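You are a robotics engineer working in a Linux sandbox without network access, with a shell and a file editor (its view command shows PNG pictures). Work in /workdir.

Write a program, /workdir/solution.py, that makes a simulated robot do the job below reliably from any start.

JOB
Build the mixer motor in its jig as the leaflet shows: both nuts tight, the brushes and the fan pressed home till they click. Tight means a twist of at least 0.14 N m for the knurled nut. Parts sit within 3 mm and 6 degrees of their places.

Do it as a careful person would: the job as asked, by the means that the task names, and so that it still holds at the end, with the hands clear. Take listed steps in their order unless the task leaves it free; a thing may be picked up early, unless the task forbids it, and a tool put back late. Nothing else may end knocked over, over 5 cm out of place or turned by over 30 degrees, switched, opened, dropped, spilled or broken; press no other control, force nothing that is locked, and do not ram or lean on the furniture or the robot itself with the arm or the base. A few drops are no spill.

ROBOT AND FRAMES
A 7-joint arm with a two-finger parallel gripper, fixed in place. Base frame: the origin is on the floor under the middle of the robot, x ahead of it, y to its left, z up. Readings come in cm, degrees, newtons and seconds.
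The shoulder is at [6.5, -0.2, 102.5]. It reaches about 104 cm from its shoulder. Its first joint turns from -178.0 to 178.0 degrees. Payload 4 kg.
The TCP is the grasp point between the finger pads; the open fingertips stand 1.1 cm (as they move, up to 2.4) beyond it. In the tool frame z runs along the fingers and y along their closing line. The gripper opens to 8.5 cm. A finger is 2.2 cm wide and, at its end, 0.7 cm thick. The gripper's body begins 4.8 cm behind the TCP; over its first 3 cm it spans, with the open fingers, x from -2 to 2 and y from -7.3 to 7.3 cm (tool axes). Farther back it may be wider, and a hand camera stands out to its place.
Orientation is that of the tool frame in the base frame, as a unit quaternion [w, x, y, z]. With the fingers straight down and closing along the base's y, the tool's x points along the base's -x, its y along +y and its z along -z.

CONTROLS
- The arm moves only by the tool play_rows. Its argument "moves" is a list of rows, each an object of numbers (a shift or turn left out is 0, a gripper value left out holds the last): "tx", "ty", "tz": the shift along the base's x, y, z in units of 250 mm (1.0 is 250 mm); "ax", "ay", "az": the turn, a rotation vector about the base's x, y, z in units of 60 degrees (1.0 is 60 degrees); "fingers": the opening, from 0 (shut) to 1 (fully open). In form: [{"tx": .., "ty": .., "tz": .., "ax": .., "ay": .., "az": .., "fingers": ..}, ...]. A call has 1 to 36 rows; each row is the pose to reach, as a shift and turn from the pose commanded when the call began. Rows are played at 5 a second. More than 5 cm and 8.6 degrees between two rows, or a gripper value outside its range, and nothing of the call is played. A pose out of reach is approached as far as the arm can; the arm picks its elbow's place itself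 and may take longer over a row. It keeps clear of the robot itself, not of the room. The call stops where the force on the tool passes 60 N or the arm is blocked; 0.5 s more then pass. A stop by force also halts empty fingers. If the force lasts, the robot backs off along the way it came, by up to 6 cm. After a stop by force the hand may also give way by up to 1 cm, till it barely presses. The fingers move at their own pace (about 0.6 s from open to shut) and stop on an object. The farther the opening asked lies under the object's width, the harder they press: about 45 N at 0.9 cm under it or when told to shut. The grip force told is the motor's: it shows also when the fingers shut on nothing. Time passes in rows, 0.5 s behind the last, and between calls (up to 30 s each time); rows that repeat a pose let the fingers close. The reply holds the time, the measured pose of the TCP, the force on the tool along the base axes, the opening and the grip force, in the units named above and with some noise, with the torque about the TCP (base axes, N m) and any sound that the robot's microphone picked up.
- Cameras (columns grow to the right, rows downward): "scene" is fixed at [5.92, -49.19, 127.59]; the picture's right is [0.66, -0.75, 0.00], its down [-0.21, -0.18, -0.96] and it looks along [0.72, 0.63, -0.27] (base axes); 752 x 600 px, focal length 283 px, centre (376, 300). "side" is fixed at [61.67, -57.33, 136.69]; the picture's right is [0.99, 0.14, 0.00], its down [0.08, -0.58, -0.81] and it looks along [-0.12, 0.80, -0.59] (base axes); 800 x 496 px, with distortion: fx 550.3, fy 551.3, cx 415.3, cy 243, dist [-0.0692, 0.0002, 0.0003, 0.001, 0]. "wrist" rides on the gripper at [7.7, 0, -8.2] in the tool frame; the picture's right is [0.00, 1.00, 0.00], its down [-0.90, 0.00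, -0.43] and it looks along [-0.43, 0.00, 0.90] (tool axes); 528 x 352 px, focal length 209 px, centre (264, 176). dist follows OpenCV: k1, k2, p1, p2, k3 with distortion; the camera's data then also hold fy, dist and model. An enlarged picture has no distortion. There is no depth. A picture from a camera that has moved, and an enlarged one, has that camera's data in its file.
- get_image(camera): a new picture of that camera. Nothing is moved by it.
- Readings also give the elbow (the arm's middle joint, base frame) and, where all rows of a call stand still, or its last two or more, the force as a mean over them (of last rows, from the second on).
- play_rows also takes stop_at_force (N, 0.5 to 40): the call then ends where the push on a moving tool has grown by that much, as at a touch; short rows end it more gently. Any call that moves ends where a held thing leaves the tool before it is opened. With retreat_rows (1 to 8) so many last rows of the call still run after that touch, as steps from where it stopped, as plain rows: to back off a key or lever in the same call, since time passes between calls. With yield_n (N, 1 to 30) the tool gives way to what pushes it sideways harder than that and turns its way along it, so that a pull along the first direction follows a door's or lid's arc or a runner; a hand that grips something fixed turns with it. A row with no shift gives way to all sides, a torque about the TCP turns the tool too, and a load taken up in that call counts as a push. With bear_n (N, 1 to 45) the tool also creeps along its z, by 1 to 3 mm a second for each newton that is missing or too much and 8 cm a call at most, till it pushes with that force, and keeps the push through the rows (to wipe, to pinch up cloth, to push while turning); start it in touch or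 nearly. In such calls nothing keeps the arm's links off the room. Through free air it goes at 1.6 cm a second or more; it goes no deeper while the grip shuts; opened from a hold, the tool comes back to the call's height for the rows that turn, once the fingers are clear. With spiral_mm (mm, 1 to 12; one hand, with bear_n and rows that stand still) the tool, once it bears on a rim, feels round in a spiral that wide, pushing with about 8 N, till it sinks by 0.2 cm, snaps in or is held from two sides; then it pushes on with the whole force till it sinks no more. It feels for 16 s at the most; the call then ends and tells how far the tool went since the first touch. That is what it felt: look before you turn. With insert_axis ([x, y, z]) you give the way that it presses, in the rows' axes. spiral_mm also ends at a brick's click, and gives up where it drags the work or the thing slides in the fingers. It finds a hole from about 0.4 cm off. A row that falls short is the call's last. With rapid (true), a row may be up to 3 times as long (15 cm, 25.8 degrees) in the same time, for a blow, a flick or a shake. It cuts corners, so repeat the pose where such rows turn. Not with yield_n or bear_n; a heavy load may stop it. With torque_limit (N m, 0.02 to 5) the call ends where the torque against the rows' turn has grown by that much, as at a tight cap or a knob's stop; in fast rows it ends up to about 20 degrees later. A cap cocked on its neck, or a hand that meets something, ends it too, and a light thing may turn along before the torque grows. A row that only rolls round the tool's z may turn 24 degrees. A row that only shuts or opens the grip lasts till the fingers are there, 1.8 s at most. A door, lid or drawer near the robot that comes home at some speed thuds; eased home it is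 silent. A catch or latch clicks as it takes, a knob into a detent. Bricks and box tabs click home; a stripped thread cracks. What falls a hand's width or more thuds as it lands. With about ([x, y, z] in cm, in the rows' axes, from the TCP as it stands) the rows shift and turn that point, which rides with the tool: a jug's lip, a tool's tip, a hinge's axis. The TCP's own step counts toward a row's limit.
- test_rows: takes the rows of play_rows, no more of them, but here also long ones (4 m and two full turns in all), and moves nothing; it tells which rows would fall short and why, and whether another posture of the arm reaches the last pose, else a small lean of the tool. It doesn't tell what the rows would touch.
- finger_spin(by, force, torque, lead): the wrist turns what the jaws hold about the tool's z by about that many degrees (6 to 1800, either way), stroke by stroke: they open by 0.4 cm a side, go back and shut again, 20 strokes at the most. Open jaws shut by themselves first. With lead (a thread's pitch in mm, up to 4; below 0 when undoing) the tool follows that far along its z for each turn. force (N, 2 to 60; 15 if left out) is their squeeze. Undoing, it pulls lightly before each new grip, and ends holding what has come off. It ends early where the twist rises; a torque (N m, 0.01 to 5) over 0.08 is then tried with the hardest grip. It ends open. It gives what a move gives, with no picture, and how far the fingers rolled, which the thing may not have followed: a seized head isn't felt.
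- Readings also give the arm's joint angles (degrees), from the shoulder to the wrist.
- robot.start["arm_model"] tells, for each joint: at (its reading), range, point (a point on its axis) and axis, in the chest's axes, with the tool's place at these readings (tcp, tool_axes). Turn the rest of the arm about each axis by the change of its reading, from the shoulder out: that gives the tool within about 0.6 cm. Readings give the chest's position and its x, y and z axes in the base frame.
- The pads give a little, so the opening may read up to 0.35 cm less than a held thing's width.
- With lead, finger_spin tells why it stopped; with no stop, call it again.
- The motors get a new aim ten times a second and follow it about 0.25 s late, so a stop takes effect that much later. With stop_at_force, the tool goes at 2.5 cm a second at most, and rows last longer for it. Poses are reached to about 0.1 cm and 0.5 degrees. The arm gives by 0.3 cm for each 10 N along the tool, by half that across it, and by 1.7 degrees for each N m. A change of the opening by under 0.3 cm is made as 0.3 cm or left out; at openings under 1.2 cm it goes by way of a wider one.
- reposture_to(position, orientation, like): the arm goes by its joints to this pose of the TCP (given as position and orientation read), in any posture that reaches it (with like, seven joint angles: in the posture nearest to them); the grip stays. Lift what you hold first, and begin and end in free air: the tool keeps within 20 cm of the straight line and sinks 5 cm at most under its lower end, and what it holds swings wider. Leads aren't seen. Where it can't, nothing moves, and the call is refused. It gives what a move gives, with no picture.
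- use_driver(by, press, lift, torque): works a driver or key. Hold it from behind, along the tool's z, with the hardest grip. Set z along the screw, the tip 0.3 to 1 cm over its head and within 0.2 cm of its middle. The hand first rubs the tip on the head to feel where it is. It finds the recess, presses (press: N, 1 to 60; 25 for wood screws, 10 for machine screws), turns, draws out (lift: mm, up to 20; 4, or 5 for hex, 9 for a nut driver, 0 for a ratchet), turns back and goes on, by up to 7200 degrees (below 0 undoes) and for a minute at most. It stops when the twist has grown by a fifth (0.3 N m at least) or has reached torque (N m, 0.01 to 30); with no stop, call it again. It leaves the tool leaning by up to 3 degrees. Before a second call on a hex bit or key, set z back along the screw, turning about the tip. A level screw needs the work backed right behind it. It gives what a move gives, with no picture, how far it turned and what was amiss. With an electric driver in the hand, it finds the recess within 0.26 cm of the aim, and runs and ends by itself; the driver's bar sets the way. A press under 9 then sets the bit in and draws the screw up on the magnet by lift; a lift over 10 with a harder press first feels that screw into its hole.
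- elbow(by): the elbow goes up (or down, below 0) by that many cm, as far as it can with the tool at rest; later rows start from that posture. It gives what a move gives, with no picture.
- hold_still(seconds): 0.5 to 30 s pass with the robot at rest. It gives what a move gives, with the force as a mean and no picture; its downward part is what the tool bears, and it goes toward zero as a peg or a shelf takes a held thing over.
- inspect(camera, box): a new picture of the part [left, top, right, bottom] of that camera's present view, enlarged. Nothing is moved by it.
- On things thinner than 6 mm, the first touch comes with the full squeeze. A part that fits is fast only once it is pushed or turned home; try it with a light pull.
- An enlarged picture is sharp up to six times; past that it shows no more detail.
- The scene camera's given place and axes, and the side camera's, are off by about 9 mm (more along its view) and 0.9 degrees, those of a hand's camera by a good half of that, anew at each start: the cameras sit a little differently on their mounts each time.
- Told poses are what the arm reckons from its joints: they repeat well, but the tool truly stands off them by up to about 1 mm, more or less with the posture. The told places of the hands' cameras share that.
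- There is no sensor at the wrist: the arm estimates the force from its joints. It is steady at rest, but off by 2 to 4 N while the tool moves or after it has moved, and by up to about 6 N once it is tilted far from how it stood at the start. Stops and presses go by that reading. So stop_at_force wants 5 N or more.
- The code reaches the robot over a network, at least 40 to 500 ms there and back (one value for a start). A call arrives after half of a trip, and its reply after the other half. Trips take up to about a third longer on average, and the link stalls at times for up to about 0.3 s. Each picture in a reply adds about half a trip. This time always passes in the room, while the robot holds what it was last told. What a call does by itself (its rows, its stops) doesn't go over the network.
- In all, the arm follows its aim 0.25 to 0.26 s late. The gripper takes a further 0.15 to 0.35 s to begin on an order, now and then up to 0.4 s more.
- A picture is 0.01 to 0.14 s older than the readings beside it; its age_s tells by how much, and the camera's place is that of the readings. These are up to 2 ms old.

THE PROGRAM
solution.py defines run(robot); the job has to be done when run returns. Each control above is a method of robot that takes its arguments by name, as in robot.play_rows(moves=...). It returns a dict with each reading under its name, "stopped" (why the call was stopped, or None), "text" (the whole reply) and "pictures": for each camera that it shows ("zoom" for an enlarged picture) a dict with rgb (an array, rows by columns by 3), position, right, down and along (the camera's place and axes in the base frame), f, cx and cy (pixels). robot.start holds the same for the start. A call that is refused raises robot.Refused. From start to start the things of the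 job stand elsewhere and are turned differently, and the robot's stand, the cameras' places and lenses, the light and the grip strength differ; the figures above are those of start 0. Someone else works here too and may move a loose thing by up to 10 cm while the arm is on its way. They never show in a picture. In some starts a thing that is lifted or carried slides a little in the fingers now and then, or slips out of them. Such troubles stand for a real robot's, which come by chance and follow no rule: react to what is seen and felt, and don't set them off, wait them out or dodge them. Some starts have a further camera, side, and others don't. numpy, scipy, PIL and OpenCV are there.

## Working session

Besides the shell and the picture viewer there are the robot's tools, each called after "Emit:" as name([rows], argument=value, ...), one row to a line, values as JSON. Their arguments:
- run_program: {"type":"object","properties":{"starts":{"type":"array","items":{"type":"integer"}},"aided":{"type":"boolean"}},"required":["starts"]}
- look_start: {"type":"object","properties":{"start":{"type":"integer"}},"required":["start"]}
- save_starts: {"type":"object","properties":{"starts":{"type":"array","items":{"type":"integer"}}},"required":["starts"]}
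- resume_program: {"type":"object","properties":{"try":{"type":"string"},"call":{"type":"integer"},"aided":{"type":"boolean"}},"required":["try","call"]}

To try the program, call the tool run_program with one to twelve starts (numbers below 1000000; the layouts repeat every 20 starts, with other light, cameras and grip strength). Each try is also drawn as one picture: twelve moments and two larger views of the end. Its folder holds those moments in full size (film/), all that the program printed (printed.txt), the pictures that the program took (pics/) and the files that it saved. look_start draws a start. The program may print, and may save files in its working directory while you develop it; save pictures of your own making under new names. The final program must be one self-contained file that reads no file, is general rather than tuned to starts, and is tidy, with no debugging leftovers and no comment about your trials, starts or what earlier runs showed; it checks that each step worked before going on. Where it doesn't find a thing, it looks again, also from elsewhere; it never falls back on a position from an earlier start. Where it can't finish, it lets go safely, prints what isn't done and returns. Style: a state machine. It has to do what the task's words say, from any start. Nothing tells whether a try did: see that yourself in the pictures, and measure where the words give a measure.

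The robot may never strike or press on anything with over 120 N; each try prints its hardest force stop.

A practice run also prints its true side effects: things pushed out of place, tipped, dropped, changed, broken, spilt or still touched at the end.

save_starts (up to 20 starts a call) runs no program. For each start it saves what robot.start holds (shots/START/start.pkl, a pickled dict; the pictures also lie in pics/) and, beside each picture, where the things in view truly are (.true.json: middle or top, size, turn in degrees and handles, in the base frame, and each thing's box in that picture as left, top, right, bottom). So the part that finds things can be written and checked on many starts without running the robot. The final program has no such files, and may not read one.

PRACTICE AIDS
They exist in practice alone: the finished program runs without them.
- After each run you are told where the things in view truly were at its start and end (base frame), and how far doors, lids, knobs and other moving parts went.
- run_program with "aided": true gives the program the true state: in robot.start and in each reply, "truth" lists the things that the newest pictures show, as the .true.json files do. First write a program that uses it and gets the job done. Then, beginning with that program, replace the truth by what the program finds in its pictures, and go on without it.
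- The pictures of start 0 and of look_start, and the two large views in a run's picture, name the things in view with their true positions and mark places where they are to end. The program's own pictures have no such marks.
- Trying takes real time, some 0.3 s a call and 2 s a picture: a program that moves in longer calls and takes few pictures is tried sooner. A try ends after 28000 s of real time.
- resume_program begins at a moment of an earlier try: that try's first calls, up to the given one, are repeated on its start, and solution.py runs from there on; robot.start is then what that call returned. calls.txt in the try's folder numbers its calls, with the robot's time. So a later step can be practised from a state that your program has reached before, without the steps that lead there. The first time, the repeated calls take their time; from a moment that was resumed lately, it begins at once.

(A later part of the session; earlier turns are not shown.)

View /tmp/m1.png

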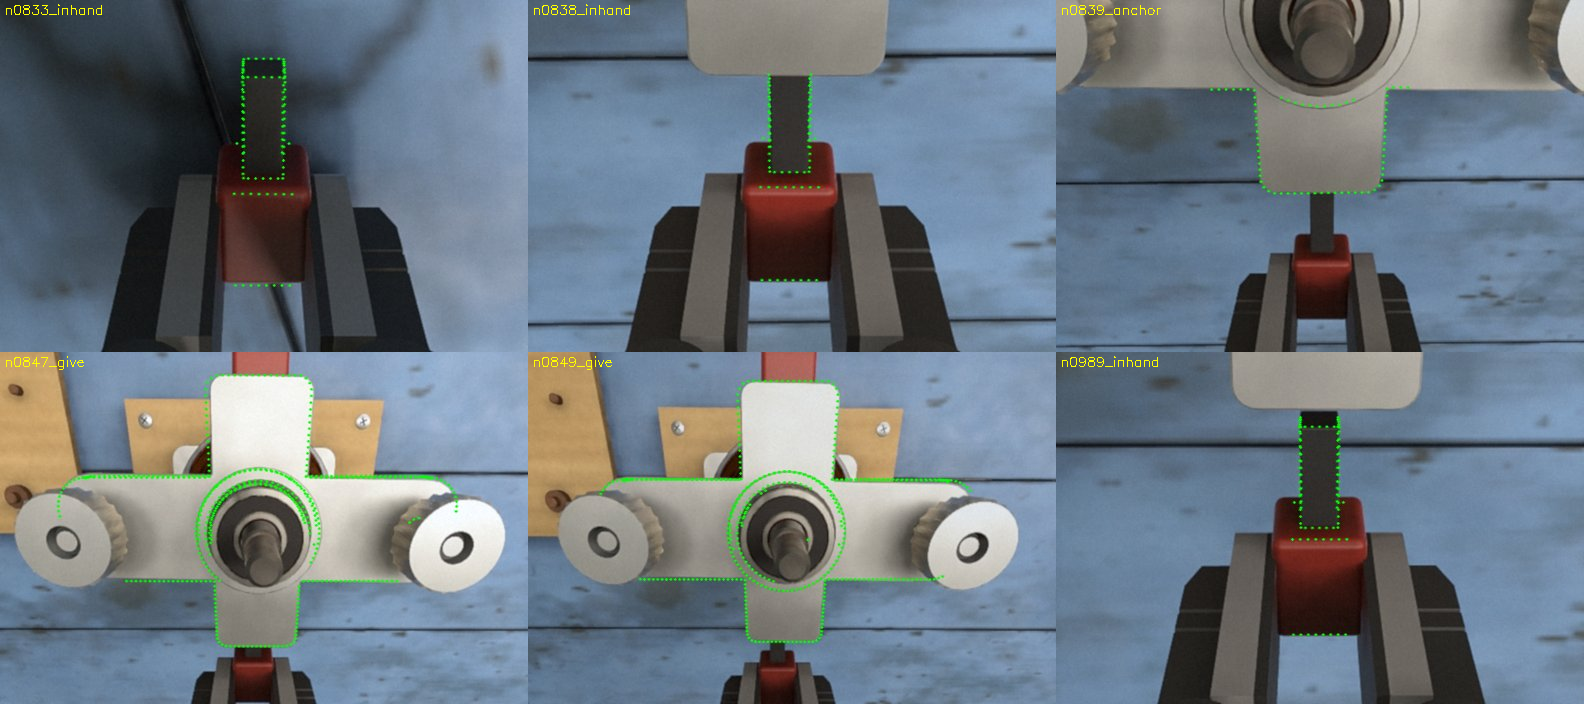

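```bash
cd /workdir && ls && wc -l src/* && cat src/62_staging.py
```

```text
__pycache__
dev
lg
mk.sh
pics
runs
shots
solution.py
src
start0
tr
truth_all.txt
    11 src/00_head.py
   255 src/10_geometry.py
    54 src/20_parts.py
    56 src/22_models.py
   207 src/30_vision.py
   181 src/40_arm.py
   140 src/45_world.py
    53 src/48_colour.py
    74 src/50_survey.py
   321 src/55_census.py
   174 src/60_grasp.py
   119 src/62_staging.py
   217 src/70_hand.py
   645 src/80_job.py
    11 src/90_run.py
  2518 total


# ---------------------------------------------------------------- putting a thing down for a better grasp

def topples(kind, rotation):
    """Whether a flat thing that is let go of in this attitude falls over onto its foot."""
    return kind in ("air baffle", "upper bracket", "fan") and 45 < between(rotation[:3, 2], Z) < 75


class Staging:
    """Ways to put a thing down on bare table. `sequel` tells what it then costs to go on with it."""

    def __init__(self, arm, bench, thing, sequel):
        self.arm, self.bench, self.thing, self.sequel = arm, bench, thing, sequel
        self.room, self.sequels, self.known = Room(bench, thing), {}, {}
        others = [other for other in bench.things + bench.mirages if other is not thing]
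        self.taken = cKDTree(np.vstack([other.skin[:, :2] for other in others]))
        self.spots = self.free_spots()

    def free_spots(self):
        """Points with room round them within easy reach, well apart, each with its cost."""
        arm, jig = self.arm, self.bench.all("jig")[0]
        polar = np.array([(bearing, distance) for bearing in np.arange(-40, 100, 2.0) for distance in range(40, 68, 2)])
        angle = np.radians(polar[:, 0])
        points = arm.shoulder[:2] + polar[:, 1:] * np.c_[np.cos(angle), np.sin(angle)]
        clear = self.taken.query(points)[0] - min(self.thing.solid.size, 4.5)
        edge = inset(self.bench.outline, points) - min(self.thing.solid.size, 4.5)
        costs = (3 * ramp(clear, 5.5, 0.8) + 2 * ramp(edge, 10, 2) + ramp(np.abs(polar[:, 1] - 54), 5, 16)
                 + ramp(np.linalg.norm(points - jig.centre[:2], axis=1), 18, 8)
                 + np.linalg.norm(points - self.thing.centre[:2], axis=1) / 50)
        spots = []
        for i in np.argsort(costs):
            alone = all(math.dist(points[i], spot[:2]) > 6 for _, spot in spots)
            if alone and clear[i] > 0.8 and edge[i] > 2 and len(spots) < 6:
                spots.append((costs[i], np.r_[points[i], self.bench.height]))
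        return spots

    def after(self, index, placed):
        """What it costs to go on with the thing once it is put down so at this spot."""
        if topples(self.thing.kind, placed):
            placed = at_rest(self.thing.solid, swing(placed[:3, 2], Z) @ placed[:3, :3], self.spots[index][1])
        lying = abs(placed[2, 2]) < 0.5
        yaw = heading(placed[:, 2]) if lying else 0 if self.thing.kind in (*ROUND, "fan") else heading(placed[:, 0])
        key = (index, round(placed[2, 2], 1), round(yaw / 30) % 12)
        if key not in self.sequels:
            self.sequels[key] = self.sequel(Thing(self.thing.kind, placed))
        return self.sequels[key]

    def attitudes(self, hold):
        """How the thing, held so, might be put down. A flat one, held from below, may be left to topple upright."""
        kind, closing, fingers = self.thing.kind, hold[:3, 1] * (1, 1, 0), hold[:3, 2]
        resting = [turn(closing, angle) for angle in range(0, 360, 90) if rests_well(kind, turn(closing, angle))]
        resting += [swing(up, Z) for up in ups(kind, KINDS[kind].falls, -fingers)]
        tipped = [turn(closing, angle) for angle in (61, -61, 69, -69) if fingers[2] > 0]
        return resting + [rotation for rotation in tipped if topples(kind, rotation)]

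    def best(self, hold, width):
        """The cheapest pose in which to put the thing down, held so, and its cost."""
        arm, kind, solid, options = self.arm, self.thing.kind, self.thing.solid, []
        for rotation in self.attitudes(hold):
            lean = between(rotation @ hold[:3, 2], -Z)
            for index, (cost, point) in enumerate(self.spots if lean < 81 else ()):
                cost += max(0.0, lean - 63) / 4
                first = at_rest(solid, rotation, point)
                drop = self.bench.height - hand_lowest(first @ hold, width + 0.8)
                if drop < (0.45 if kind == "brush" else 0.1):
                    for yaw in range(0, 360, 30):
                        placed = nudged(first, (0, 0, 0, 0, 0, yaw), solid.middle)
                        options.append((cost + 4 * max(drop, 0) + strain(arm, placed @ hold), index, placed))
        best_cost, best = math.inf, None
        for cost, index, placed in sorted(options, key=lambda option: option[0]):
            if cost < best_cost:
                footprint, tool = carry(placed, solid.skin[::5]), placed @ hold
                clear, edge = self.taken.query(footprint[:, :2])[0].min(), inset(self.bench.outline, footprint).min()
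                if clear < 0.8 or edge < 1.5:
                    continue
                gap = self.room.hand_gap(tool, min(width + 0.8, FULL_OPEN), 1.0)
                cost += strain(arm, tool @ shift(z=-4.5)) + 2 * tightness(gap, 0.5)
            if cost < best_cost:
                cost += self.after(index, placed)
            if cost < best_cost:
                best_cost, best = cost, placed
        return best_cost, best

    def grasp(self):
        """The cheapest grasp with which to shift the thing, and its cost."""
        def place_cost(grasp):
            hold = grasp.hold
            if self.thing.kind in (*ROUND, "fan"):
                hold = spin(Z, -heading(hold[:, 1])) @ hold
            key = (np.round(hold, 1) + 0.0).tobytes()
                self.known[key] = self.best(hold, grasp.grip.width)[0]

        def unease(grasp):
            """For a leaning hand, and for the lever of the thing's weight."""
            pinch = carry(thing.pose, (*grasp.grip.at, (grasp.grip.z0 + grasp.grip.z1) / 2))
            return between((thing.pose @ grasp.hold)[:3, 2], -Z) / 50 + math.dist(pinch[:2], thing.centre[:2]) / 2.5

        thing = self.thing
        candidates = grasps(thing, self.arm, self.bench.support(thing.centre), range(-180, 180, 10), False)
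        candidates = [(cost + unease(grasp), grasp) for cost, grasp in candidates]
        return best_grasp(self.arm, self.room, thing, candidates, place_cost)


def lies_on(upper, lower):
    """Whether a thing that does not rest flat has some of its body right over the other."""
    if upper.flat or np.linalg.norm(upper.centre - lower.centre) > upper.solid.size + lower.solid.size:
        return False
    above, below = upper.skin, lower.skin
    distance, nearest = cKDTree(below[:, :2]).query(above[:, :2])
    near = distance < 0.3
    return bool(near.any() and above[near, 2].mean() > below[nearest[near], 2].mean())


def crowds(thing, frame):
    """Whether a loose thing lies where the lower bracket is to stand."""
    return bool((np.abs(carry(inv(frame), thing.skin)[:, :2]) < (5.3, 3.2)).all(1).any())
```

```bash
cd /workdir && cat src/80_job.py src/90_run.py
```

```text
# ---------------------------------------------------------------- the state machine

PECKS = [(0.11, angle) for angle in (0, 180, 60, 240, 120, 300)] + [(0.22, angle) for angle in range(0, 360, 40)]
BRUSH_TRIES = [(0, 0), (0, 0.14), (0, -0.14), (0.13, 0.05), (-0.13, 0.05), (0, 0.28), (0, -0.26),
               (0.13, 0.2), (-0.13, 0.2), (0.13, -0.12), (-0.13, -0.12), (0.25, 0.05), (-0.25, 0.05)]
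CIRCLES = [(radius, angle) for radius in (0.1, 0.2) for angle in range(0, 360, 45)]
SPAN = (-34, 104)                                          # the bearings that the survey takes in
RINGS = ((42, -8, 18), (53, -13, 15), (62, -18, 13))       # distance, lean and spacing of the survey's views
FAIR = 4.0                                                 # a grasp that costs more is worth a regrasp
PATIENCE = 12                                              # troubles in one step before the job is given up
MENDS = {"bearing": "seat", "nut": "screw", "brush": "pinch", "fan": "seat"}


class Job(Worker):
    """Each state is a method that returns the name of the next state."""

    def __init__(self, robot):
        super().__init__(robot)
        self.jig = self.views = self.first_chart = self.reason = None
        self.part = self.chosen = self.placing = self.bias = None
        self.done, self.flaws = [], []
        self.staging = self.entering = self.fast = False
        self.troubles = self.searches = self.mends = 0

    @property
    def step(self):
        return STEPS[len(self.done)]

    @property
    def frame(self):
        """The motor's frame: that of the lower bracket, once it stands in the jig."""
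        return self.done[0].pose if self.done else self.jig.pose @ shift(z=1.0)

    def advance(self, state):
        """Run one state. Returns the next one, which after a trouble is its remedy."""
        try:
            return getattr(self, state)()
        except (Trouble, self.arm.robot.Refused, ArithmeticError, LookupError, ValueError, cv2.error) as trouble:
            note(f"TROUBLE in {state}: {trouble}" + ("" if isinstance(trouble, Trouble) else traceback.format_exc()[-600:]))
            self.troubles, self.reason = self.troubles + 1, str(trouble)
            if self.troubles > PATIENCE + 6:
                return None
            if self.troubles > PATIENCE + (3 if self.arm.gripping else 0):
                return "leave"
            return getattr(trouble, "remedy", "recover")

    # -- after a trouble

    def recover(self):
        if self.held:
            return "withdraw" if self.entering else "set_down"
        return "verify" if self.entering else "choose" if self.bench else "survey"

    def withdraw(self):
        """Draw the part back out the way it came, to put it down and take it anew."""
        self.entering = not self.edge_on(self.backed_off(), 0.3, 12)
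        return "release" if self.entering else "set_down"

    def slipped(self):
        """The part has left the fingers: it may be on its way into the motor, or anywhere on the table."""
        thing = self.held
        thing.pose, thing.examined = self.arm.tool @ inv(self.hold), False
        self.held = self.grasp = self.hold = None
        self.arm.go(shift(z=3) @ self.arm.tool, 0.8)
        self.entering = bool(self.placing) and math.dist(thing.centre[:2], self.jig.centre[:2]) < 9
        if self.entering:
            return "trace"
        self.bench.things.remove(thing)
        return "survey"

    def leave(self):
        """Ease down whatever is still in the hand, and draw the hand clear."""
        if self.arm.gripping:
            height = self.room().lowest(self.arm.tool, self.arm.opening) - self.bench.height
            self.edge_on(shift(z=-height) @ self.arm.tool, 0.4)
            self.let_go()
        self.held = None
        if self.bench:
            self.rise()
        return None

    # -- finding things

    def glide(self, polar):
        """Move through the free air high over the bench."""
        arm = self.arm
        for _ in range(4):
            if arm.play(eased(arm, arm.here(), np.array(polar, float), 4.0), FULL_OPEN):
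                return
            if not arm.shied:
                break
        raise Trouble("the arm was stopped on its way")

    def survey(self):
        """Take pictures all over the table; each new search does so from other places."""
        arm, level, self.entering = self.arm, self.arm.shoulder[2] + 4.5, False
        if self.bench:
            self.rise()
        else:
            arm.go(shift(z=max(0.0, level + 2 - arm.tool[2, 3])) @ arm.tool, 3.0, FULL_OPEN)
            arm.reposture(0)
        self.views, span = [], SPAN
        for ring, (distance, lean, spacing) in enumerate(RINGS):
            bearings = np.arange(span[1] - self.searches * 0.4 % 1 * spacing, span[0] - spacing / 2, -spacing)
            bearings, views = bearings[::-1] if ring == 1 else bearings, []
            for bearing in bearings:
                self.glide([bearing, distance - 2 * (self.searches % 3), level, 0, lean, 0])
                views.append(arm.look([132, 12 - 6 * ring, 396, 188 - 6 * ring]))
            if arm.eye.table is None:
                arm.eye.table = table_colour([view.rgb for view in views])
            seen = [bearing for bearing, view in zip(bearings, views)
                    if hue_map(view, "table")[:120, 130:400].mean() > 0.05]
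            span = np.clip((min(seen) - 18, max(seen) + 18), *SPAN) if seen else span
            self.views += [view for view in views if hue_map(view, "table").mean() > 0.02]
        self.searches += 1
        return "take_stock" if self.bench else "calibrate"

    def calibrate(self):
        """Find the jig, and with it the true place of the hand camera."""
        arm, views = self.arm, []
        placed = find_jig(self.views, table_height(self.views))
        if placed is None:
            raise Trouble("the jig is not in sight")
        jig = Thing("jig", placed)
        bearing, top = arm.polar(placed)[0], placed[:3, 3] + 1.8 * Z
        for roll, lean, height in ((-120, (0, 0), 22), (-120, (0, 0), 36), (0, (0, 0), 36), (0, (0, 0), 22),
                                   (0, (30, 0), 21), (0, (-30, 0), 21), (0, (0, -28), 21), (120, (0, 0), 22)):
            rotation = arm.from_polar([bearing, 1, 0, *lean, roll])[:3, :3]
            self.glide(arm.polar(pose(top + rotation[:, 2] * height / rotation[2, 2], rotation)))
            arm.raise_elbow(6)
            views.append(arm.look_at(jig.skin[::20], 2.0))
        jig.pose, misfit = calibrate(arm.eye, views, placed)
        note("calibrated", jig=jig.pose[:3, 3], misfit=misfit)
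        if misfit > 0.12:
            raise Trouble("the views of the jig disagree")
        self.jig, self.bench = jig, Bench(jig.pose[2, 3])
        self.bench.things.append(jig)
        return "take_stock"

    def missing(self):
        return [kind for kind in KINDS for _ in range(KINDS[kind].count - len(self.bench.all(kind)))]

    def take_stock(self):
        """Strike out what is no longer in its place, and find what is missing."""
        bench = self.bench
        if not bench.all("leaflet"):
            bench.things += find_leaflet(Chart(bench, self.views, self.jig.centre, 70, 0.8), self.arm.shoulder)
        chart = Chart(bench, self.views, self.jig.centre, 62)
        bench.outline = table_outline(chart)
        bench.things = [thing for thing in bench.things
                        if thing.fitted or thing.kind not in KINDS or still_there(chart, thing)]
        census(chart, self.missing(), self.first_chart)
        note("stock", job=self)
        self.views, self.first_chart = None, self.first_chart or chart
        return "survey" if self.searches == 1 and (self.missing() or not bench.all("leaflet")) else "choose"

    def refute(self, thing, why):
        """Strike out a thing that was likely never there, and look for it anew."""
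        self.bench.things.remove(thing)
        self.bench.mirages.append(thing)
        raise Trouble(why, "survey")

    def examine(self, thing):
        """Look at a loose thing from close by, to see just how it lies; in doubt, from a third side too."""
        views = self.views_of(thing)
        placed, share, flat = fit_closely(self.bench, thing, views)
        if share > 0.15 and (share < 0.36 or not flat):
            views.append(self.view_of(thing, views, 2.0))
            placed, share, flat = fit_closely(self.bench, thing, views)
        note("located", thing, placed, share, views, flat=flat)
        if share < (0.28 if thing.solid.size > 3 else 0.33):
            self.refute(thing, f"the {thing.kind} is not where it was seen")
        thing.pose, thing.flat, thing.examined = placed, flat, True

    # -- choosing what to pick up, and how

    def choose(self):
        self.entering, self.placing = False, None
        if len(self.done) == len(STEPS) or self.troubles > PATIENCE:
            return "leave"
        loose = [thing for thing in self.bench.loose() if thing.kind == self.step.kind]
        if not loose:
            self.reason = f"no {self.step.kind} is to be found"
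            return "survey" if self.searches < 9 else "leave"
        self.arm.raise_elbow(35)
        self.part = min(loose, key=lambda thing: np.linalg.norm(thing.centre - self.jig.centre) - 30 * thing.shifts)
        self.examine(self.part)
        return "plan"

    def step_cost(self, thing, *ignored):
        return grasp_for_step(self.arm, self.room(thing, *ignored), thing, self.step, self.frame)

    def stage(self, thing):
        """Where to shift a thing: the step's part so that the step can follow, any other out of the way."""
        def sequel(shifted):
            if thing is self.part:
                handy = 1.5 * Z - unit((shifted.centre - self.arm.shoulder) * (1, 1, 0))
                return min(self.step_cost(shifted, thing)[0], 13 - 3 * shifted.pose[:3, 2] @ handy)
            distance = np.linalg.norm(shifted.centre - self.part.centre)
            tilt = 0 if thing.kind in ("armature", "sleeve") else between(shifted.pose[:3, 2], Z)
            return 6 * ramp(distance, 16, 8) + tilt / 15

        return Staging(self.arm, self.bench, thing, sequel)

    def neighbours(self, thing):
        """The other loose things, the nearest first, each with its distance."""
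        tree = cKDTree(thing.skin)
        others = [(tree.query(other.skin)[0].min(), other) for other in self.bench.loose() if other is not thing]
        return sorted(others, key=lambda pair: pair[0])

    def way_to_shift(self, thing, chain=()):
        """The thing and a grasp to shift it by; or, if others hinder that, one of them and a grasp for that."""
        near = [other for distance, other in self.neighbours(thing) if distance < 6 and other not in chain]
        loads = [other for other in near if lies_on(other, thing)]
        if not loads and thing.shifts < 3:
            options = []
            for placed in either_end(thing.kind, thing.pose):
                thing.pose = placed
                options.append((*self.stage(thing).grasp(), placed))
            _, grasp, thing.pose = min(options, key=lambda option: option[0])
            if grasp:
                return thing, grasp
        for other in (loads or near)[:3] if len(chain) < 2 else ():
            found = self.way_to_shift(other, (*chain, thing))
            if found:
                return found
        return None

    def next_move(self):
        """What to pick up next, by which grasp, and whether it is only to be shifted."""
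        part, loose = self.part, self.bench.loose()
        for thing in loose if not self.done else ():
            found = thing is not part and crowds(thing, self.frame) and self.way_to_shift(thing, (part,))
            if found:
                return (*found, True)
        cost, grasp = self.step_cost(part)
        covered = any(lies_on(other, part) for other in loose if other is not part)
        if grasp and not covered and (part.flat or part.shifts > 1) and (cost < FAIR or part.shifts):
            return part, grasp, False
        if part.shifts and not grasp:
            loose.sort(key=lambda thing: min(np.linalg.norm(thing.centre - at.centre) for at in (part, self.jig)))
            for thing in loose[1:5]:
                found = self.step_cost(part, thing)[1] and self.way_to_shift(thing, (part,))
                if found:
                    return (*found, True)
        found = self.way_to_shift(part)
        if found:
            return (*found, True)
        if grasp:
            return part, grasp, False
        if part.doubted:
            self.refute(part, f"there is no way to grasp the {part.kind}")
        part.doubted = True
        raise Trouble(f"there is no way to grasp the {part.kind}")

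    def plan(self):
        """Settle on the next move, looking closely at whatever the hand or the thing would pass narrowly."""
        doubtful = [other for distance, other in self.neighbours(self.part) if distance < 1.0 and not other.examined]
        if not doubtful:
            thing, grasp, self.staging = self.next_move()
            self.chosen = (thing, grasp)
            tools = [thing.pose @ grasp.hold @ shift(z=-back) for back in (0, 2, 4.5)]
            opening = open_wide(grasp.grip)
            doubtful = [other for other in self.bench.loose() if not other.examined
                        and (other is thing or min(hand_gap(tool, opening, other.skin) for tool in tools) < 0.9)]
            note("grasp", kind=thing.kind, staging=self.staging, pitch=grasp.pitch, hold=grasp.hold[:3, 3], polar=self.arm.polar(tools[0]))
        for other in doubtful:
            self.examine(other)
        return "plan" if doubtful else "pick"

    def pick(self):
        self.take(*self.chosen)
        return "set_down" if self.staging else "bring"

    def set_down(self):
        """Put the held thing down on bare table; or back where it was, if it is slipping or no place is found."""
        arm, thing, goal = self.arm, self.held, None
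        for _ in range(3):
            if not self.check_hold() and goal is not None:
                break
            at_origin = apart(arm.tool, shift(z=4) @ self.origin) < 0.5
            placed = None if self.unsure and at_origin else self.stage(thing).best(self.hold, self.grasp.grip.width)[1]
            goal = self.origin if placed is None else placed @ self.hold
            goal = shift(z=max(0.0, self.bench.height + 0.12 - hand_lowest(goal, self.grasp.grip.width))) @ goal
            note("set down", back=placed is None, at=goal[:3, 3], polar=arm.polar(goal))
            if placed is None and at_origin:
                break
            self.travel(shift(z=3 if placed is not None else 4) @ goal)
        if self.edge_on(shift(z=0.7) @ goal, 0.5, 9):
            arm.go(shift(z=0.5) @ goal, 0.2)
            arm.go(goal, 0.1, stop_at_force=7)
        self.check_hold(least=1)
        self.let_go()
        thing.examined, thing.flat, thing.shifts = False, True, thing.shifts + (placed is not None)
< truncated lines 297-380 >
...0.6 else 0.2)
            off = ((arm.tool - self.goal(step.lead + gap)) @ inv(self.hold))[:3, 3]
            if gap < 0.4 and np.linalg.norm(np.cross(off, self.way)) < 0.04:
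                break
        note("aimed", gap=gap, off=off)

    def feed(self, end):
        """Go on, slowly at first, until the part is this far short of home. Returns whether it got there."""
        first = max(end, self.shortfall() - 0.9)
        return self.edge_on(self.goal(first), 0.1) and (first == end or self.edge_on(self.goal(end), 0.3))

    def insert(self):
        """Feed the part in. Where it is held up, see whether it has slid, and try a little to each side."""
        arm, step, drop = self.arm, self.step, self.placing.drop
        tries, centre, deepest = 0, self.bias, self.shortfall()
        side, enough = unit(np.cross(self.way, self.frame[:3, 0])), max(drop, step.tight) + 0.25
        while not self.feed(drop if drop > 0.4 else -0.4) and self.shortfall() > enough:
            slid = self.check_hold(least=1)
            short = self.shortfall()
            note("held up", short=short, force=arm.force, tries=tries)
            astray = farthest(self.held.solid, arm.tool @ inv(self.hold), self.goal(short) @ inv(self.hold))
            if tries == len(PECKS) or slid and astray > 0.8:
                raise Trouble(f"the {step.title} does not go in")
            if short < enough:
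                break
            if short < deepest - 0.6:
                tries, centre, deepest = 0, self.bias, short
            arm.go(pose(-self.way * 0.4) @ arm.tool, 0.2)
            radius, angle = PECKS[tries]
            self.bias, tries = pose(turn(self.way, angle) @ side * radius * (not slid)) @ centre, tries + 1
            arm.go(self.goal(short + 0.3), 0.1)
        note("inserted", short=self.shortfall(), force=arm.force, off=arm.tool[:3, 3] - self.goal(0)[:3, 3])
        if step.kind == "bearing":
            self.press(self.goal(0), 12, 0.3 if step.title == "lower bearing" else None)
        if step.kind == "fan":
            self.press(self.goal(0), 46)
        if step.kind in ("bearing", "nut"):
            self.let_go()
            return MENDS[step.kind]
        return "release"

    def press(self, home, most, slack=None):
        """Push toward this pose of the tool, on its line, till a click is heard or the force is `most`; then ease off.

        With `slack`, a stop that near to the pose will do; held up farther off, the tool feels round in a small circle.
        Returns how far short of the pose it stopped.
        """
        arm, way, side = self.arm, self.way, unit(np.cross(self.way, self.frame[:3, 0]))
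        arm.aim, start, rest = arm.tool, arm.tool, arm.force
        offsets, offset, gain, stride = iter(CIRCLES), np.zeros(3), 0.0, 0.0
        for _ in range(70):
            error = home[:3, 3] + offset - arm.tool[:3, 3]
            ahead, pushing = error @ way, (rest - arm.force) @ way
            note("push", short=ahead, off=error - way * ahead, force=arm.force, sound=arm.heard)
            if "snap" in arm.heard or ahead < -0.45 or slack and ahead < slack and gain < 0.03 and pushing > 20:
                break
            if pushing > most - 1.5:
                radius, angle = next(offsets, (None, None))
                if slack is None or ahead < slack or radius is None:
                    break
                error = error - offset
                offset = turn(way, angle) @ side * radius
                error = error + offset
            stride = np.clip((most - pushing) / 24, -0.1, 0.55 if gain > 0.6 * stride > 0 and ahead > 1.1 else 0.25)
            before = arm.tool[:3, 3]
            if not arm.push(way * stride + 0.8 * (error - way * ahead), 0.2):
                break
            gain = (arm.tool[:3, 3] - before) @ way
        eased_off = pose(way * ((arm.tool[:3, 3] - start[:3, 3]) @ way) + offset) @ start
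        arm.play(arm.line(arm.aim, eased_off, 0.4), base=arm.aim)
        return ahead

    def seat(self):
        """Press a bearing, or a fan that has not clicked, home with the fingertips; a cocked bearing at its rim too."""
        arm, thing, short = self.arm, self.part, max(self.shortfall(), 0.0)
        opening = 1.1 if self.step.title == "upper bearing" else 0.5
        rotation = (self.home @ self.chosen[1].hold)[:3, :3]
        edge = -1.1 if rotation[2, 0] > 0.2 else 0
        goal = pose(carry(self.home, (0, 0, thing.solid.high[2])) - rotation @ (edge, 0, tip_reach(opening)), rotation)
        if self.mends:
            self.travel(shift(z=short + 3) @ goal, opening)
        else:
            arm.go(shift(z=1.3) @ arm.tool, 0.4)
            arm.set_fingers(opening)
        for aside in (0,) if not edge else (0.65, -0.65, 0) if self.mends else (0, 0.65, -0.65, 0):
            spot = pose(unit(rotation[:, 0] * (1, 1, 0)) * aside) @ goal
            arm.go(shift(z=short + 0.5) @ spot, 0.3)
            arm.go(shift(z=short + 0.3) @ spot, 0.1)
            arm.go(shift(z=-0.2) @ spot, 0.1, stop_at_force=6)
            slack = 0.07 if thing.kind == "bearing" and not aside else None
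            left = self.press(spot, 46 if self.mends or not edge else 36, slack)
            note("seated", aside=aside, left=left)
            if left < 0.08 and not aside:
                break
            arm.go(shift(z=0.6) @ arm.tool, 0.3)
        arm.go(shift(z=4) @ arm.tool, 0.8)
        return "verify"

    def screw(self):
        """Take a nut that sits on its stud squarely, and turn it down tight."""
        arm, grasp = self.arm, self.chosen[1]
        tool = pose(-self.way * max(self.shortfall(), 0.0)) @ self.home @ grasp.hold
        if self.mends:
            self.travel(shift(z=3) @ tool, open_wide(grasp.grip))
        if apart(arm.tool, tool) > 0.08 or between(arm.tool[:3, 2], tool[:3, 2]) > 1.5:
            self.edge_on(tool, 0.2)
        for _ in range(4):
            arm.read(arm.robot.finger_spin(by=900, force=15, torque=0.25, lead=1.0))
            note("spun", width=arm.opening, left=(arm.tool[:3, 3] - (self.home @ grasp.hold)[:3, 3]), text=arm.stopped)
            if arm.stopped:
                break
        self.fast, arm.aim = "torque asked for" in (arm.stopped or ""), arm.tool
        arm.go(shift(z=4) @ arm.tool, 0.8)
        return "verify"

    def give(self):
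        """How far the top of the motor has given way to the part."""
        top = self.done[7]
        view = self.arm.look_at(top.skin[::10], 1.0)
        shifts, screens = np.arange(-0.6, 1.2, 0.04), self.bench.screens(top.centre, top)
        scores = sweep(top.solid, self.bias @ top.pose, shifts[:, None] * self.way, [view], 0.08, screens)
        note("give", shift=shifts[scores.argmax()], score=scores.max(), show=([view], [(top.solid, pose(shifts[scores.argmax()] * self.way) @ self.bias @ top.pose)]))
        return shifts[scores.argmax()]

    def plug(self):
        """Slide a brush part way into its holder. A miss is seen, not felt: the motor tips that easily."""
        arm, step, centre = self.arm, self.step, self.bias
        across = np.cross(Z, self.way)
        for aside, up in BRUSH_TRIES:
            if aside or up:
                self.bias = pose(across * aside + Z * up) @ centre
                self.line_up()
            arm.push(self.way * (self.shortfall() - step.lead + 0.55), 0.09)
            if self.shortfall() + self.give() < step.lead - 0.22:
                break
            arm.push(-self.way * 0.85, 0.15)
            if self.give() < -0.15:
                break
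        else:
            raise Trouble("the brush finds no way in")
        for reach in (0.15, 0.25, 0.35):
            arm.push(self.way * (self.shortfall() - 0.8), 0.09)
            if self.shortfall() + self.give() < 0.97:
                break
            wiggle = [pose(d * reach * k) @ arm.aim
                      for d in (Z, across, Z) for k in (0.5, 1, 0.5, 0, -0.5, -1, -0.5, 0)]
            arm.play(wiggle, base=arm.aim)
        short = self.shortfall()
        self.let_go()
        self.part.pose = pose(-self.way * short) @ self.frame @ self.placing.home
        arm.go(shift(z=4) @ arm.tool, 0.5)
        return "pinch"

    def pinch(self):
        """Squeeze a brush home: one finger on its cap, the other behind the upper bracket."""
        arm, brush, top = self.arm, self.part, self.done[7]
        home = self.frame @ self.placing.home
        width = 6.76
        poses = [home @ shift(3.2) @ spin(Z, -12 * side) @ pose((-1.41, -2.15 * side, 0.4), tool_down(yaw))
                 for side in (1, -1) for yaw in (90, -90)]
        tips = min(poses, key=lambda tool: strain(arm, tool @ shift(z=-2)))
        self.travel(tips @ shift(z=-7.5), FULL_OPEN)
        view = arm.look_at(np.vstack([top.skin[::10], brush.skin[::10]]), 0.8)
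        bias = self.anchor(view, top.centre, 6.0, ("upper bracket",))
        shorts, screens = np.arange(-0.1, 1.5, 0.04), self.bench.screens(brush.centre, brush)
        found = []
        for sag in (0, 3, 6, 9, 12):
            placed = bias @ home @ shift(1.2, 0, 0.7) @ spin(Y, -sag) @ shift(-1.2, 0, -0.7)
            scores = sweep(brush.solid, placed, -shorts[:, None] * self.way, [view], 0.08, screens)
            found.append((scores.max(), shorts[scores.argmax()], 2.9 * math.tan(math.radians(sag)), placed))
        _, short, sag, placed = max(found, key=lambda f: f[0])
        note("brush stands", short=short, sag=sag, score=[f[0] for f in found], show=([view], [(brush.solid, pose(-self.way * short) @ placed)]))

        def hand(left, opening, rise):
            """The pose with the outer finger on the cap of a brush that is `left` short of home."""
            offset = Z * rise - self.way * (left + (width - opening) / 2)
            return pose(offset) @ bias @ tips @ shift(z=-tip_reach(opening))

        start = hand((short + FULL_OPEN - width) / 2, FULL_OPEN, -sag / 2)
        arm.go(shift(z=2.4) @ start, 0.6)
        arm.go(shift(z=2.0) @ start, 0.2)
        arm.go(start, 0.2, stop_at_force=7)
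        note("pinch stopped", when=arm.stopped, off=arm.tool[:3, 3] - start[:3, 3], force=arm.force)
        if sag > 0.2:
            arm.go(hand(short - 0.2, FULL_OPEN, -sag / 2), 0.1)
            arm.go(hand(short - 0.45, FULL_OPEN, sag / 2), 0.08)
            short -= 0.3
        last = -1.1
        for left in np.arange(short + 0.1, -1.2, -0.36):
            opening = width + max(left, 0)
            arm.play([hand(max(left, 0), opening, sag / 2)] * 2, width + left, base=arm.aim)
            note("push", left=left, width=arm.opening, force=arm.force, torque=arm.torque, sound=arm.heard)
            if left < last:
                break
            if "snap" in arm.heard:
                last = max(last, min(left, -0.1))
        arm.play([hand(0.8, FULL_OPEN, sag / 2)], FULL_OPEN, base=arm.aim)
        arm.go(shift(z=5) @ arm.tool, 0.6)
        return "verify"

    def release(self):
        self.let_go()
        self.arm.go(shift(z=4) @ self.arm.tool, 0.8)
        return "verify"

    # -- checking a step

    def motor_views(self, margin):
        """Two views of the part, each set right by the parts that are in place."""
        views = self.views_of(self.part, margin)
        for view in views:
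            view.tool = inv(self.anchor(view, self.part.pose[:3, 3])) @ view.tool
        return views

    def standing(self, placed):
        """How far a part in this pose is short of home, and whether it is on its way there: in line and not tilted."""
        home, middle = self.frame @ self.placing.home, self.part.solid.middle
        offset = carry(home, middle) - carry(placed, middle)
        upright = between(placed[:3, 2], home[:3, 2]) < (14 if self.part.kind in MENDS else 5)
        return float(offset @ self.way), upright and np.linalg.norm(np.cross(offset, self.way)) < 0.4

    def verify(self):
        """See that the part sits in its place, and has clicked or is tight if it should be."""
        thing = self.part
        thing.pose = self.frame @ self.placing.home
        views, screens = self.motor_views(2.0), self.bench.screens(thing.centre, thing)
        placed, share = refine(thing.solid, thing.pose, views, (0.1, 0.1, 0.2, 3, 3, 2), 0.4, screens)
        note("verified", thing, placed, share, views, local=(inv(self.frame) @ placed)[:3, 3], tilt=between(placed[:3, 2], Z))
        short, in_line = self.standing(placed)
        if thing.kind == "bearing":
            self.fast = short < 0.06 and between(placed[:3, 2], Z) < 4
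        self.fast = self.fast or thing.kind in ("brush", "fan") and "snap" in self.arm.heard
        if share < (0.3 if self.mends else 0.38) or short > 0.24 or not in_line:
            raise Trouble(f"the {self.step.title} is not in its place", "trace")
        if not self.fast and self.mends < 3:
            self.mends += 1
            raise Trouble(f"the {self.step.title} is not fast", MENDS[thing.kind])
        if not self.fast:
            self.flaws.append(f"the {self.step.title} is not fast")
        thing.pose = refine(thing.solid, thing.pose, views, (0.1, 0.1, 0.002, 0.02, 0.02, 1), 0.3, screens)[0]
        thing.fitted = True
        self.done.append(thing)
        self.troubles, self.searches = 0, 1
        return "choose"

    def trace(self):
        """Look for the part all along its way into the motor, and choose how to go on from there."""
        thing, lead, home = self.part, self.step.lead, self.frame @ self.placing.home
        thing.pose = pose(-self.way * lead / 2) @ home
        views, screens = self.motor_views(2.5 + lead / 2), self.bench.screens(thing.centre, thing)
        guesses = [nudged(home, np.r_[-self.way * short, turn(Z, yaw) @ X * tilt], thing.solid.middle)
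                   for short in np.arange(0, lead + 1.1, 1.0)
                   for tilt, yaw in [(0, 0)] + [(8, yaw) for yaw in range(0, 360, 90)]]
        tried = [search(thing.solid, guess, views, 0.75, 0.15, (0,), 0.6, screens) for guess in guesses]
        fits = [refine(thing.solid, guess, views, (0.3, 0.3, 0.3, 6, 6, 5), 0.3, screens)
                for guess, _ in sorted(tried, key=lambda pair: -pair[1])[:4]]
        placed, share = max(fits, key=lambda pair: pair[1])
        note("traced", thing, placed, share, views, standing=self.standing(placed))
        if share < 0.36:
            self.bench.things.remove(thing)
            return "survey"
        thing.pose, thing.shifts, self.mends = placed, 0, self.mends + 1
        short, in_line = self.standing(placed)
        if in_line and short < 0.2:
            return "verify"
        return MENDS[thing.kind] if in_line and thing.kind in MENDS and short < lead - 0.1 else "choose"


def run(robot):
    job, state = Job(robot), "survey"
    while state:
        state = job.advance(state)
    for flaw in job.flaws:
        print(f"Not done: {flaw}.")
    left = [step.title for step in STEPS[len(job.done):]]
    if left:
        print(f"Not done: {', '.join(left)}. Stopped because {job.reason}.")
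```

```bash
cd /workdir && sed -n 292,385p src/80_job.py
```

```text
            arm.go(shift(z=0.5) @ goal, 0.2)
            arm.go(goal, 0.1, stop_at_force=7)
        self.check_hold(least=1)
        self.let_go()
        thing.examined, thing.flat, thing.shifts = False, True, thing.shifts + (placed is not None)
        arm.go(arm.tool @ shift(z=-4.5), 0.8)
        if placed is None:
            raise Trouble(f"the {thing.kind} had to be put back", "choose")
        if topples(thing.kind, placed):
            self.bench.things.remove(thing)
            return "survey"
        return "choose"

    # -- fitting a part

    @property
    def home(self):
        """The part's place in the motor, as the hand camera last had it."""
        return self.bias @ self.frame @ self.placing.home

    @property
    def way(self):
        return self.frame[:3, :3] @ self.step.way

    def goal(self, short):
        """The tool's pose with the held part this far short of home."""
        return pose(-self.way * short) @ self.home @ self.hold

    def shortfall(self):
        placed = self.arm.tool @ inv(self.hold) if self.held else self.part.pose
        return float((self.home[:3, 3] - placed[:3, 3]) @ self.way)

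    def bring(self):
        """Settle how the part, as it lies in the fingers now, is to go in, and carry it to the motor."""
        self.check_hold()
        if self.unsure:
            raise Trouble(f"the {self.step.kind} has slid too far in the fingers")
        placing = best_placing(self.arm, self.room(), self.step, self.frame, self.hold, self.grasp.grip.width)
        if placing.home is None:
            raise Trouble(f"the {self.step.kind} can't be fitted as it is held")
        self.bias, self.placing = np.eye(4), placing
        note("placing", cost=placing.cost, drop=placing.drop, polar=self.arm.polar(self.goal(0)))
        self.arm.heard, self.fast, self.mends = [], self.step.kind not in MENDS, 0
        self.travel(self.goal(self.step.lead + self.step.hover))
        self.entering = True
        return "aim"

    def anchor(self, view, point, reach=9.0, kinds=None):
        """How the motor's parts round this point stand off their recorded places, as this view has them."""
        def moved(x):
            return pose(point) @ twist(x) @ pose(-point)

        sights = []
        for thing in [self.jig] + self.done:
            if kinds is None or thing.kind in kinds:
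                local = carry(inv(thing.pose), point)
                near = thing.solid.within(lambda p, q=local: np.linalg.norm(p - q, axis=1) < reach)
                sights.append((view, near, lambda x, at=thing.pose: moved(x) @ at, self.bench.screens(point, thing)))
        x, _ = align(sights, (0.1, 0.1, 0.04, 0.05, 0.05, 0.3), 0.35)
        note("anchor", x=x, share=_, show=([view], [(s[1], s[2](x)) for s in sights]))
        return moved(x)

    def backed_off(self):
        """The tool's pose with the part drawn straight back to where it is aimed from."""
        return pose(-self.way * max(0.0, self.step.lead + self.step.hover - self.shortfall())) @ self.arm.tool

    def heed_slide(self, least):
        if self.check_hold(least=least) or self.unsure:
            self.arm.go(self.backed_off(), 0.5)
            raise Trouble(f"the {self.step.kind} has slid in the fingers", "bring")

    def aim(self):
        """Look at the part and its place together, and line them up."""
        arm, step = self.arm, self.step
        self.heed_slide(0)
        entry = carry(self.frame @ self.placing.home, (0, 0, 0)) - self.way * step.lead
        around = np.array([(a, b, 0) for a in (-0.6, 0.6) for b in (-0.6, 0.6)] + [(0, 0, -0.8)])
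        self.bias = self.anchor(arm.look_at(entry + step.guide[0] * around, 0.5), entry, *step.guide)
        self.line_up()
        if step.kind == "brush":
            return "plug"
        self.heed_slide(1)
        return "insert"

    def line_up(self):
        """Creep up to the entry, correcting as the part comes on."""
        arm, step = self.arm, self.step
        for gap in (0.9, 0.5, 0.35, 0.25, 0.2, 0.2):
            arm.go(self.goal(step.lead + gap), 0.4 if gap > 0.6 else 0.2)
            off = ((arm.tool - self.goal(step.lead + gap)) @ inv(self.hold))[:3, 3]
            if gap < 0.4 and np.linalg.norm(np.cross(off, self.way)) < 0.04:
                break
        note("aimed", gap=gap, off=off)
```

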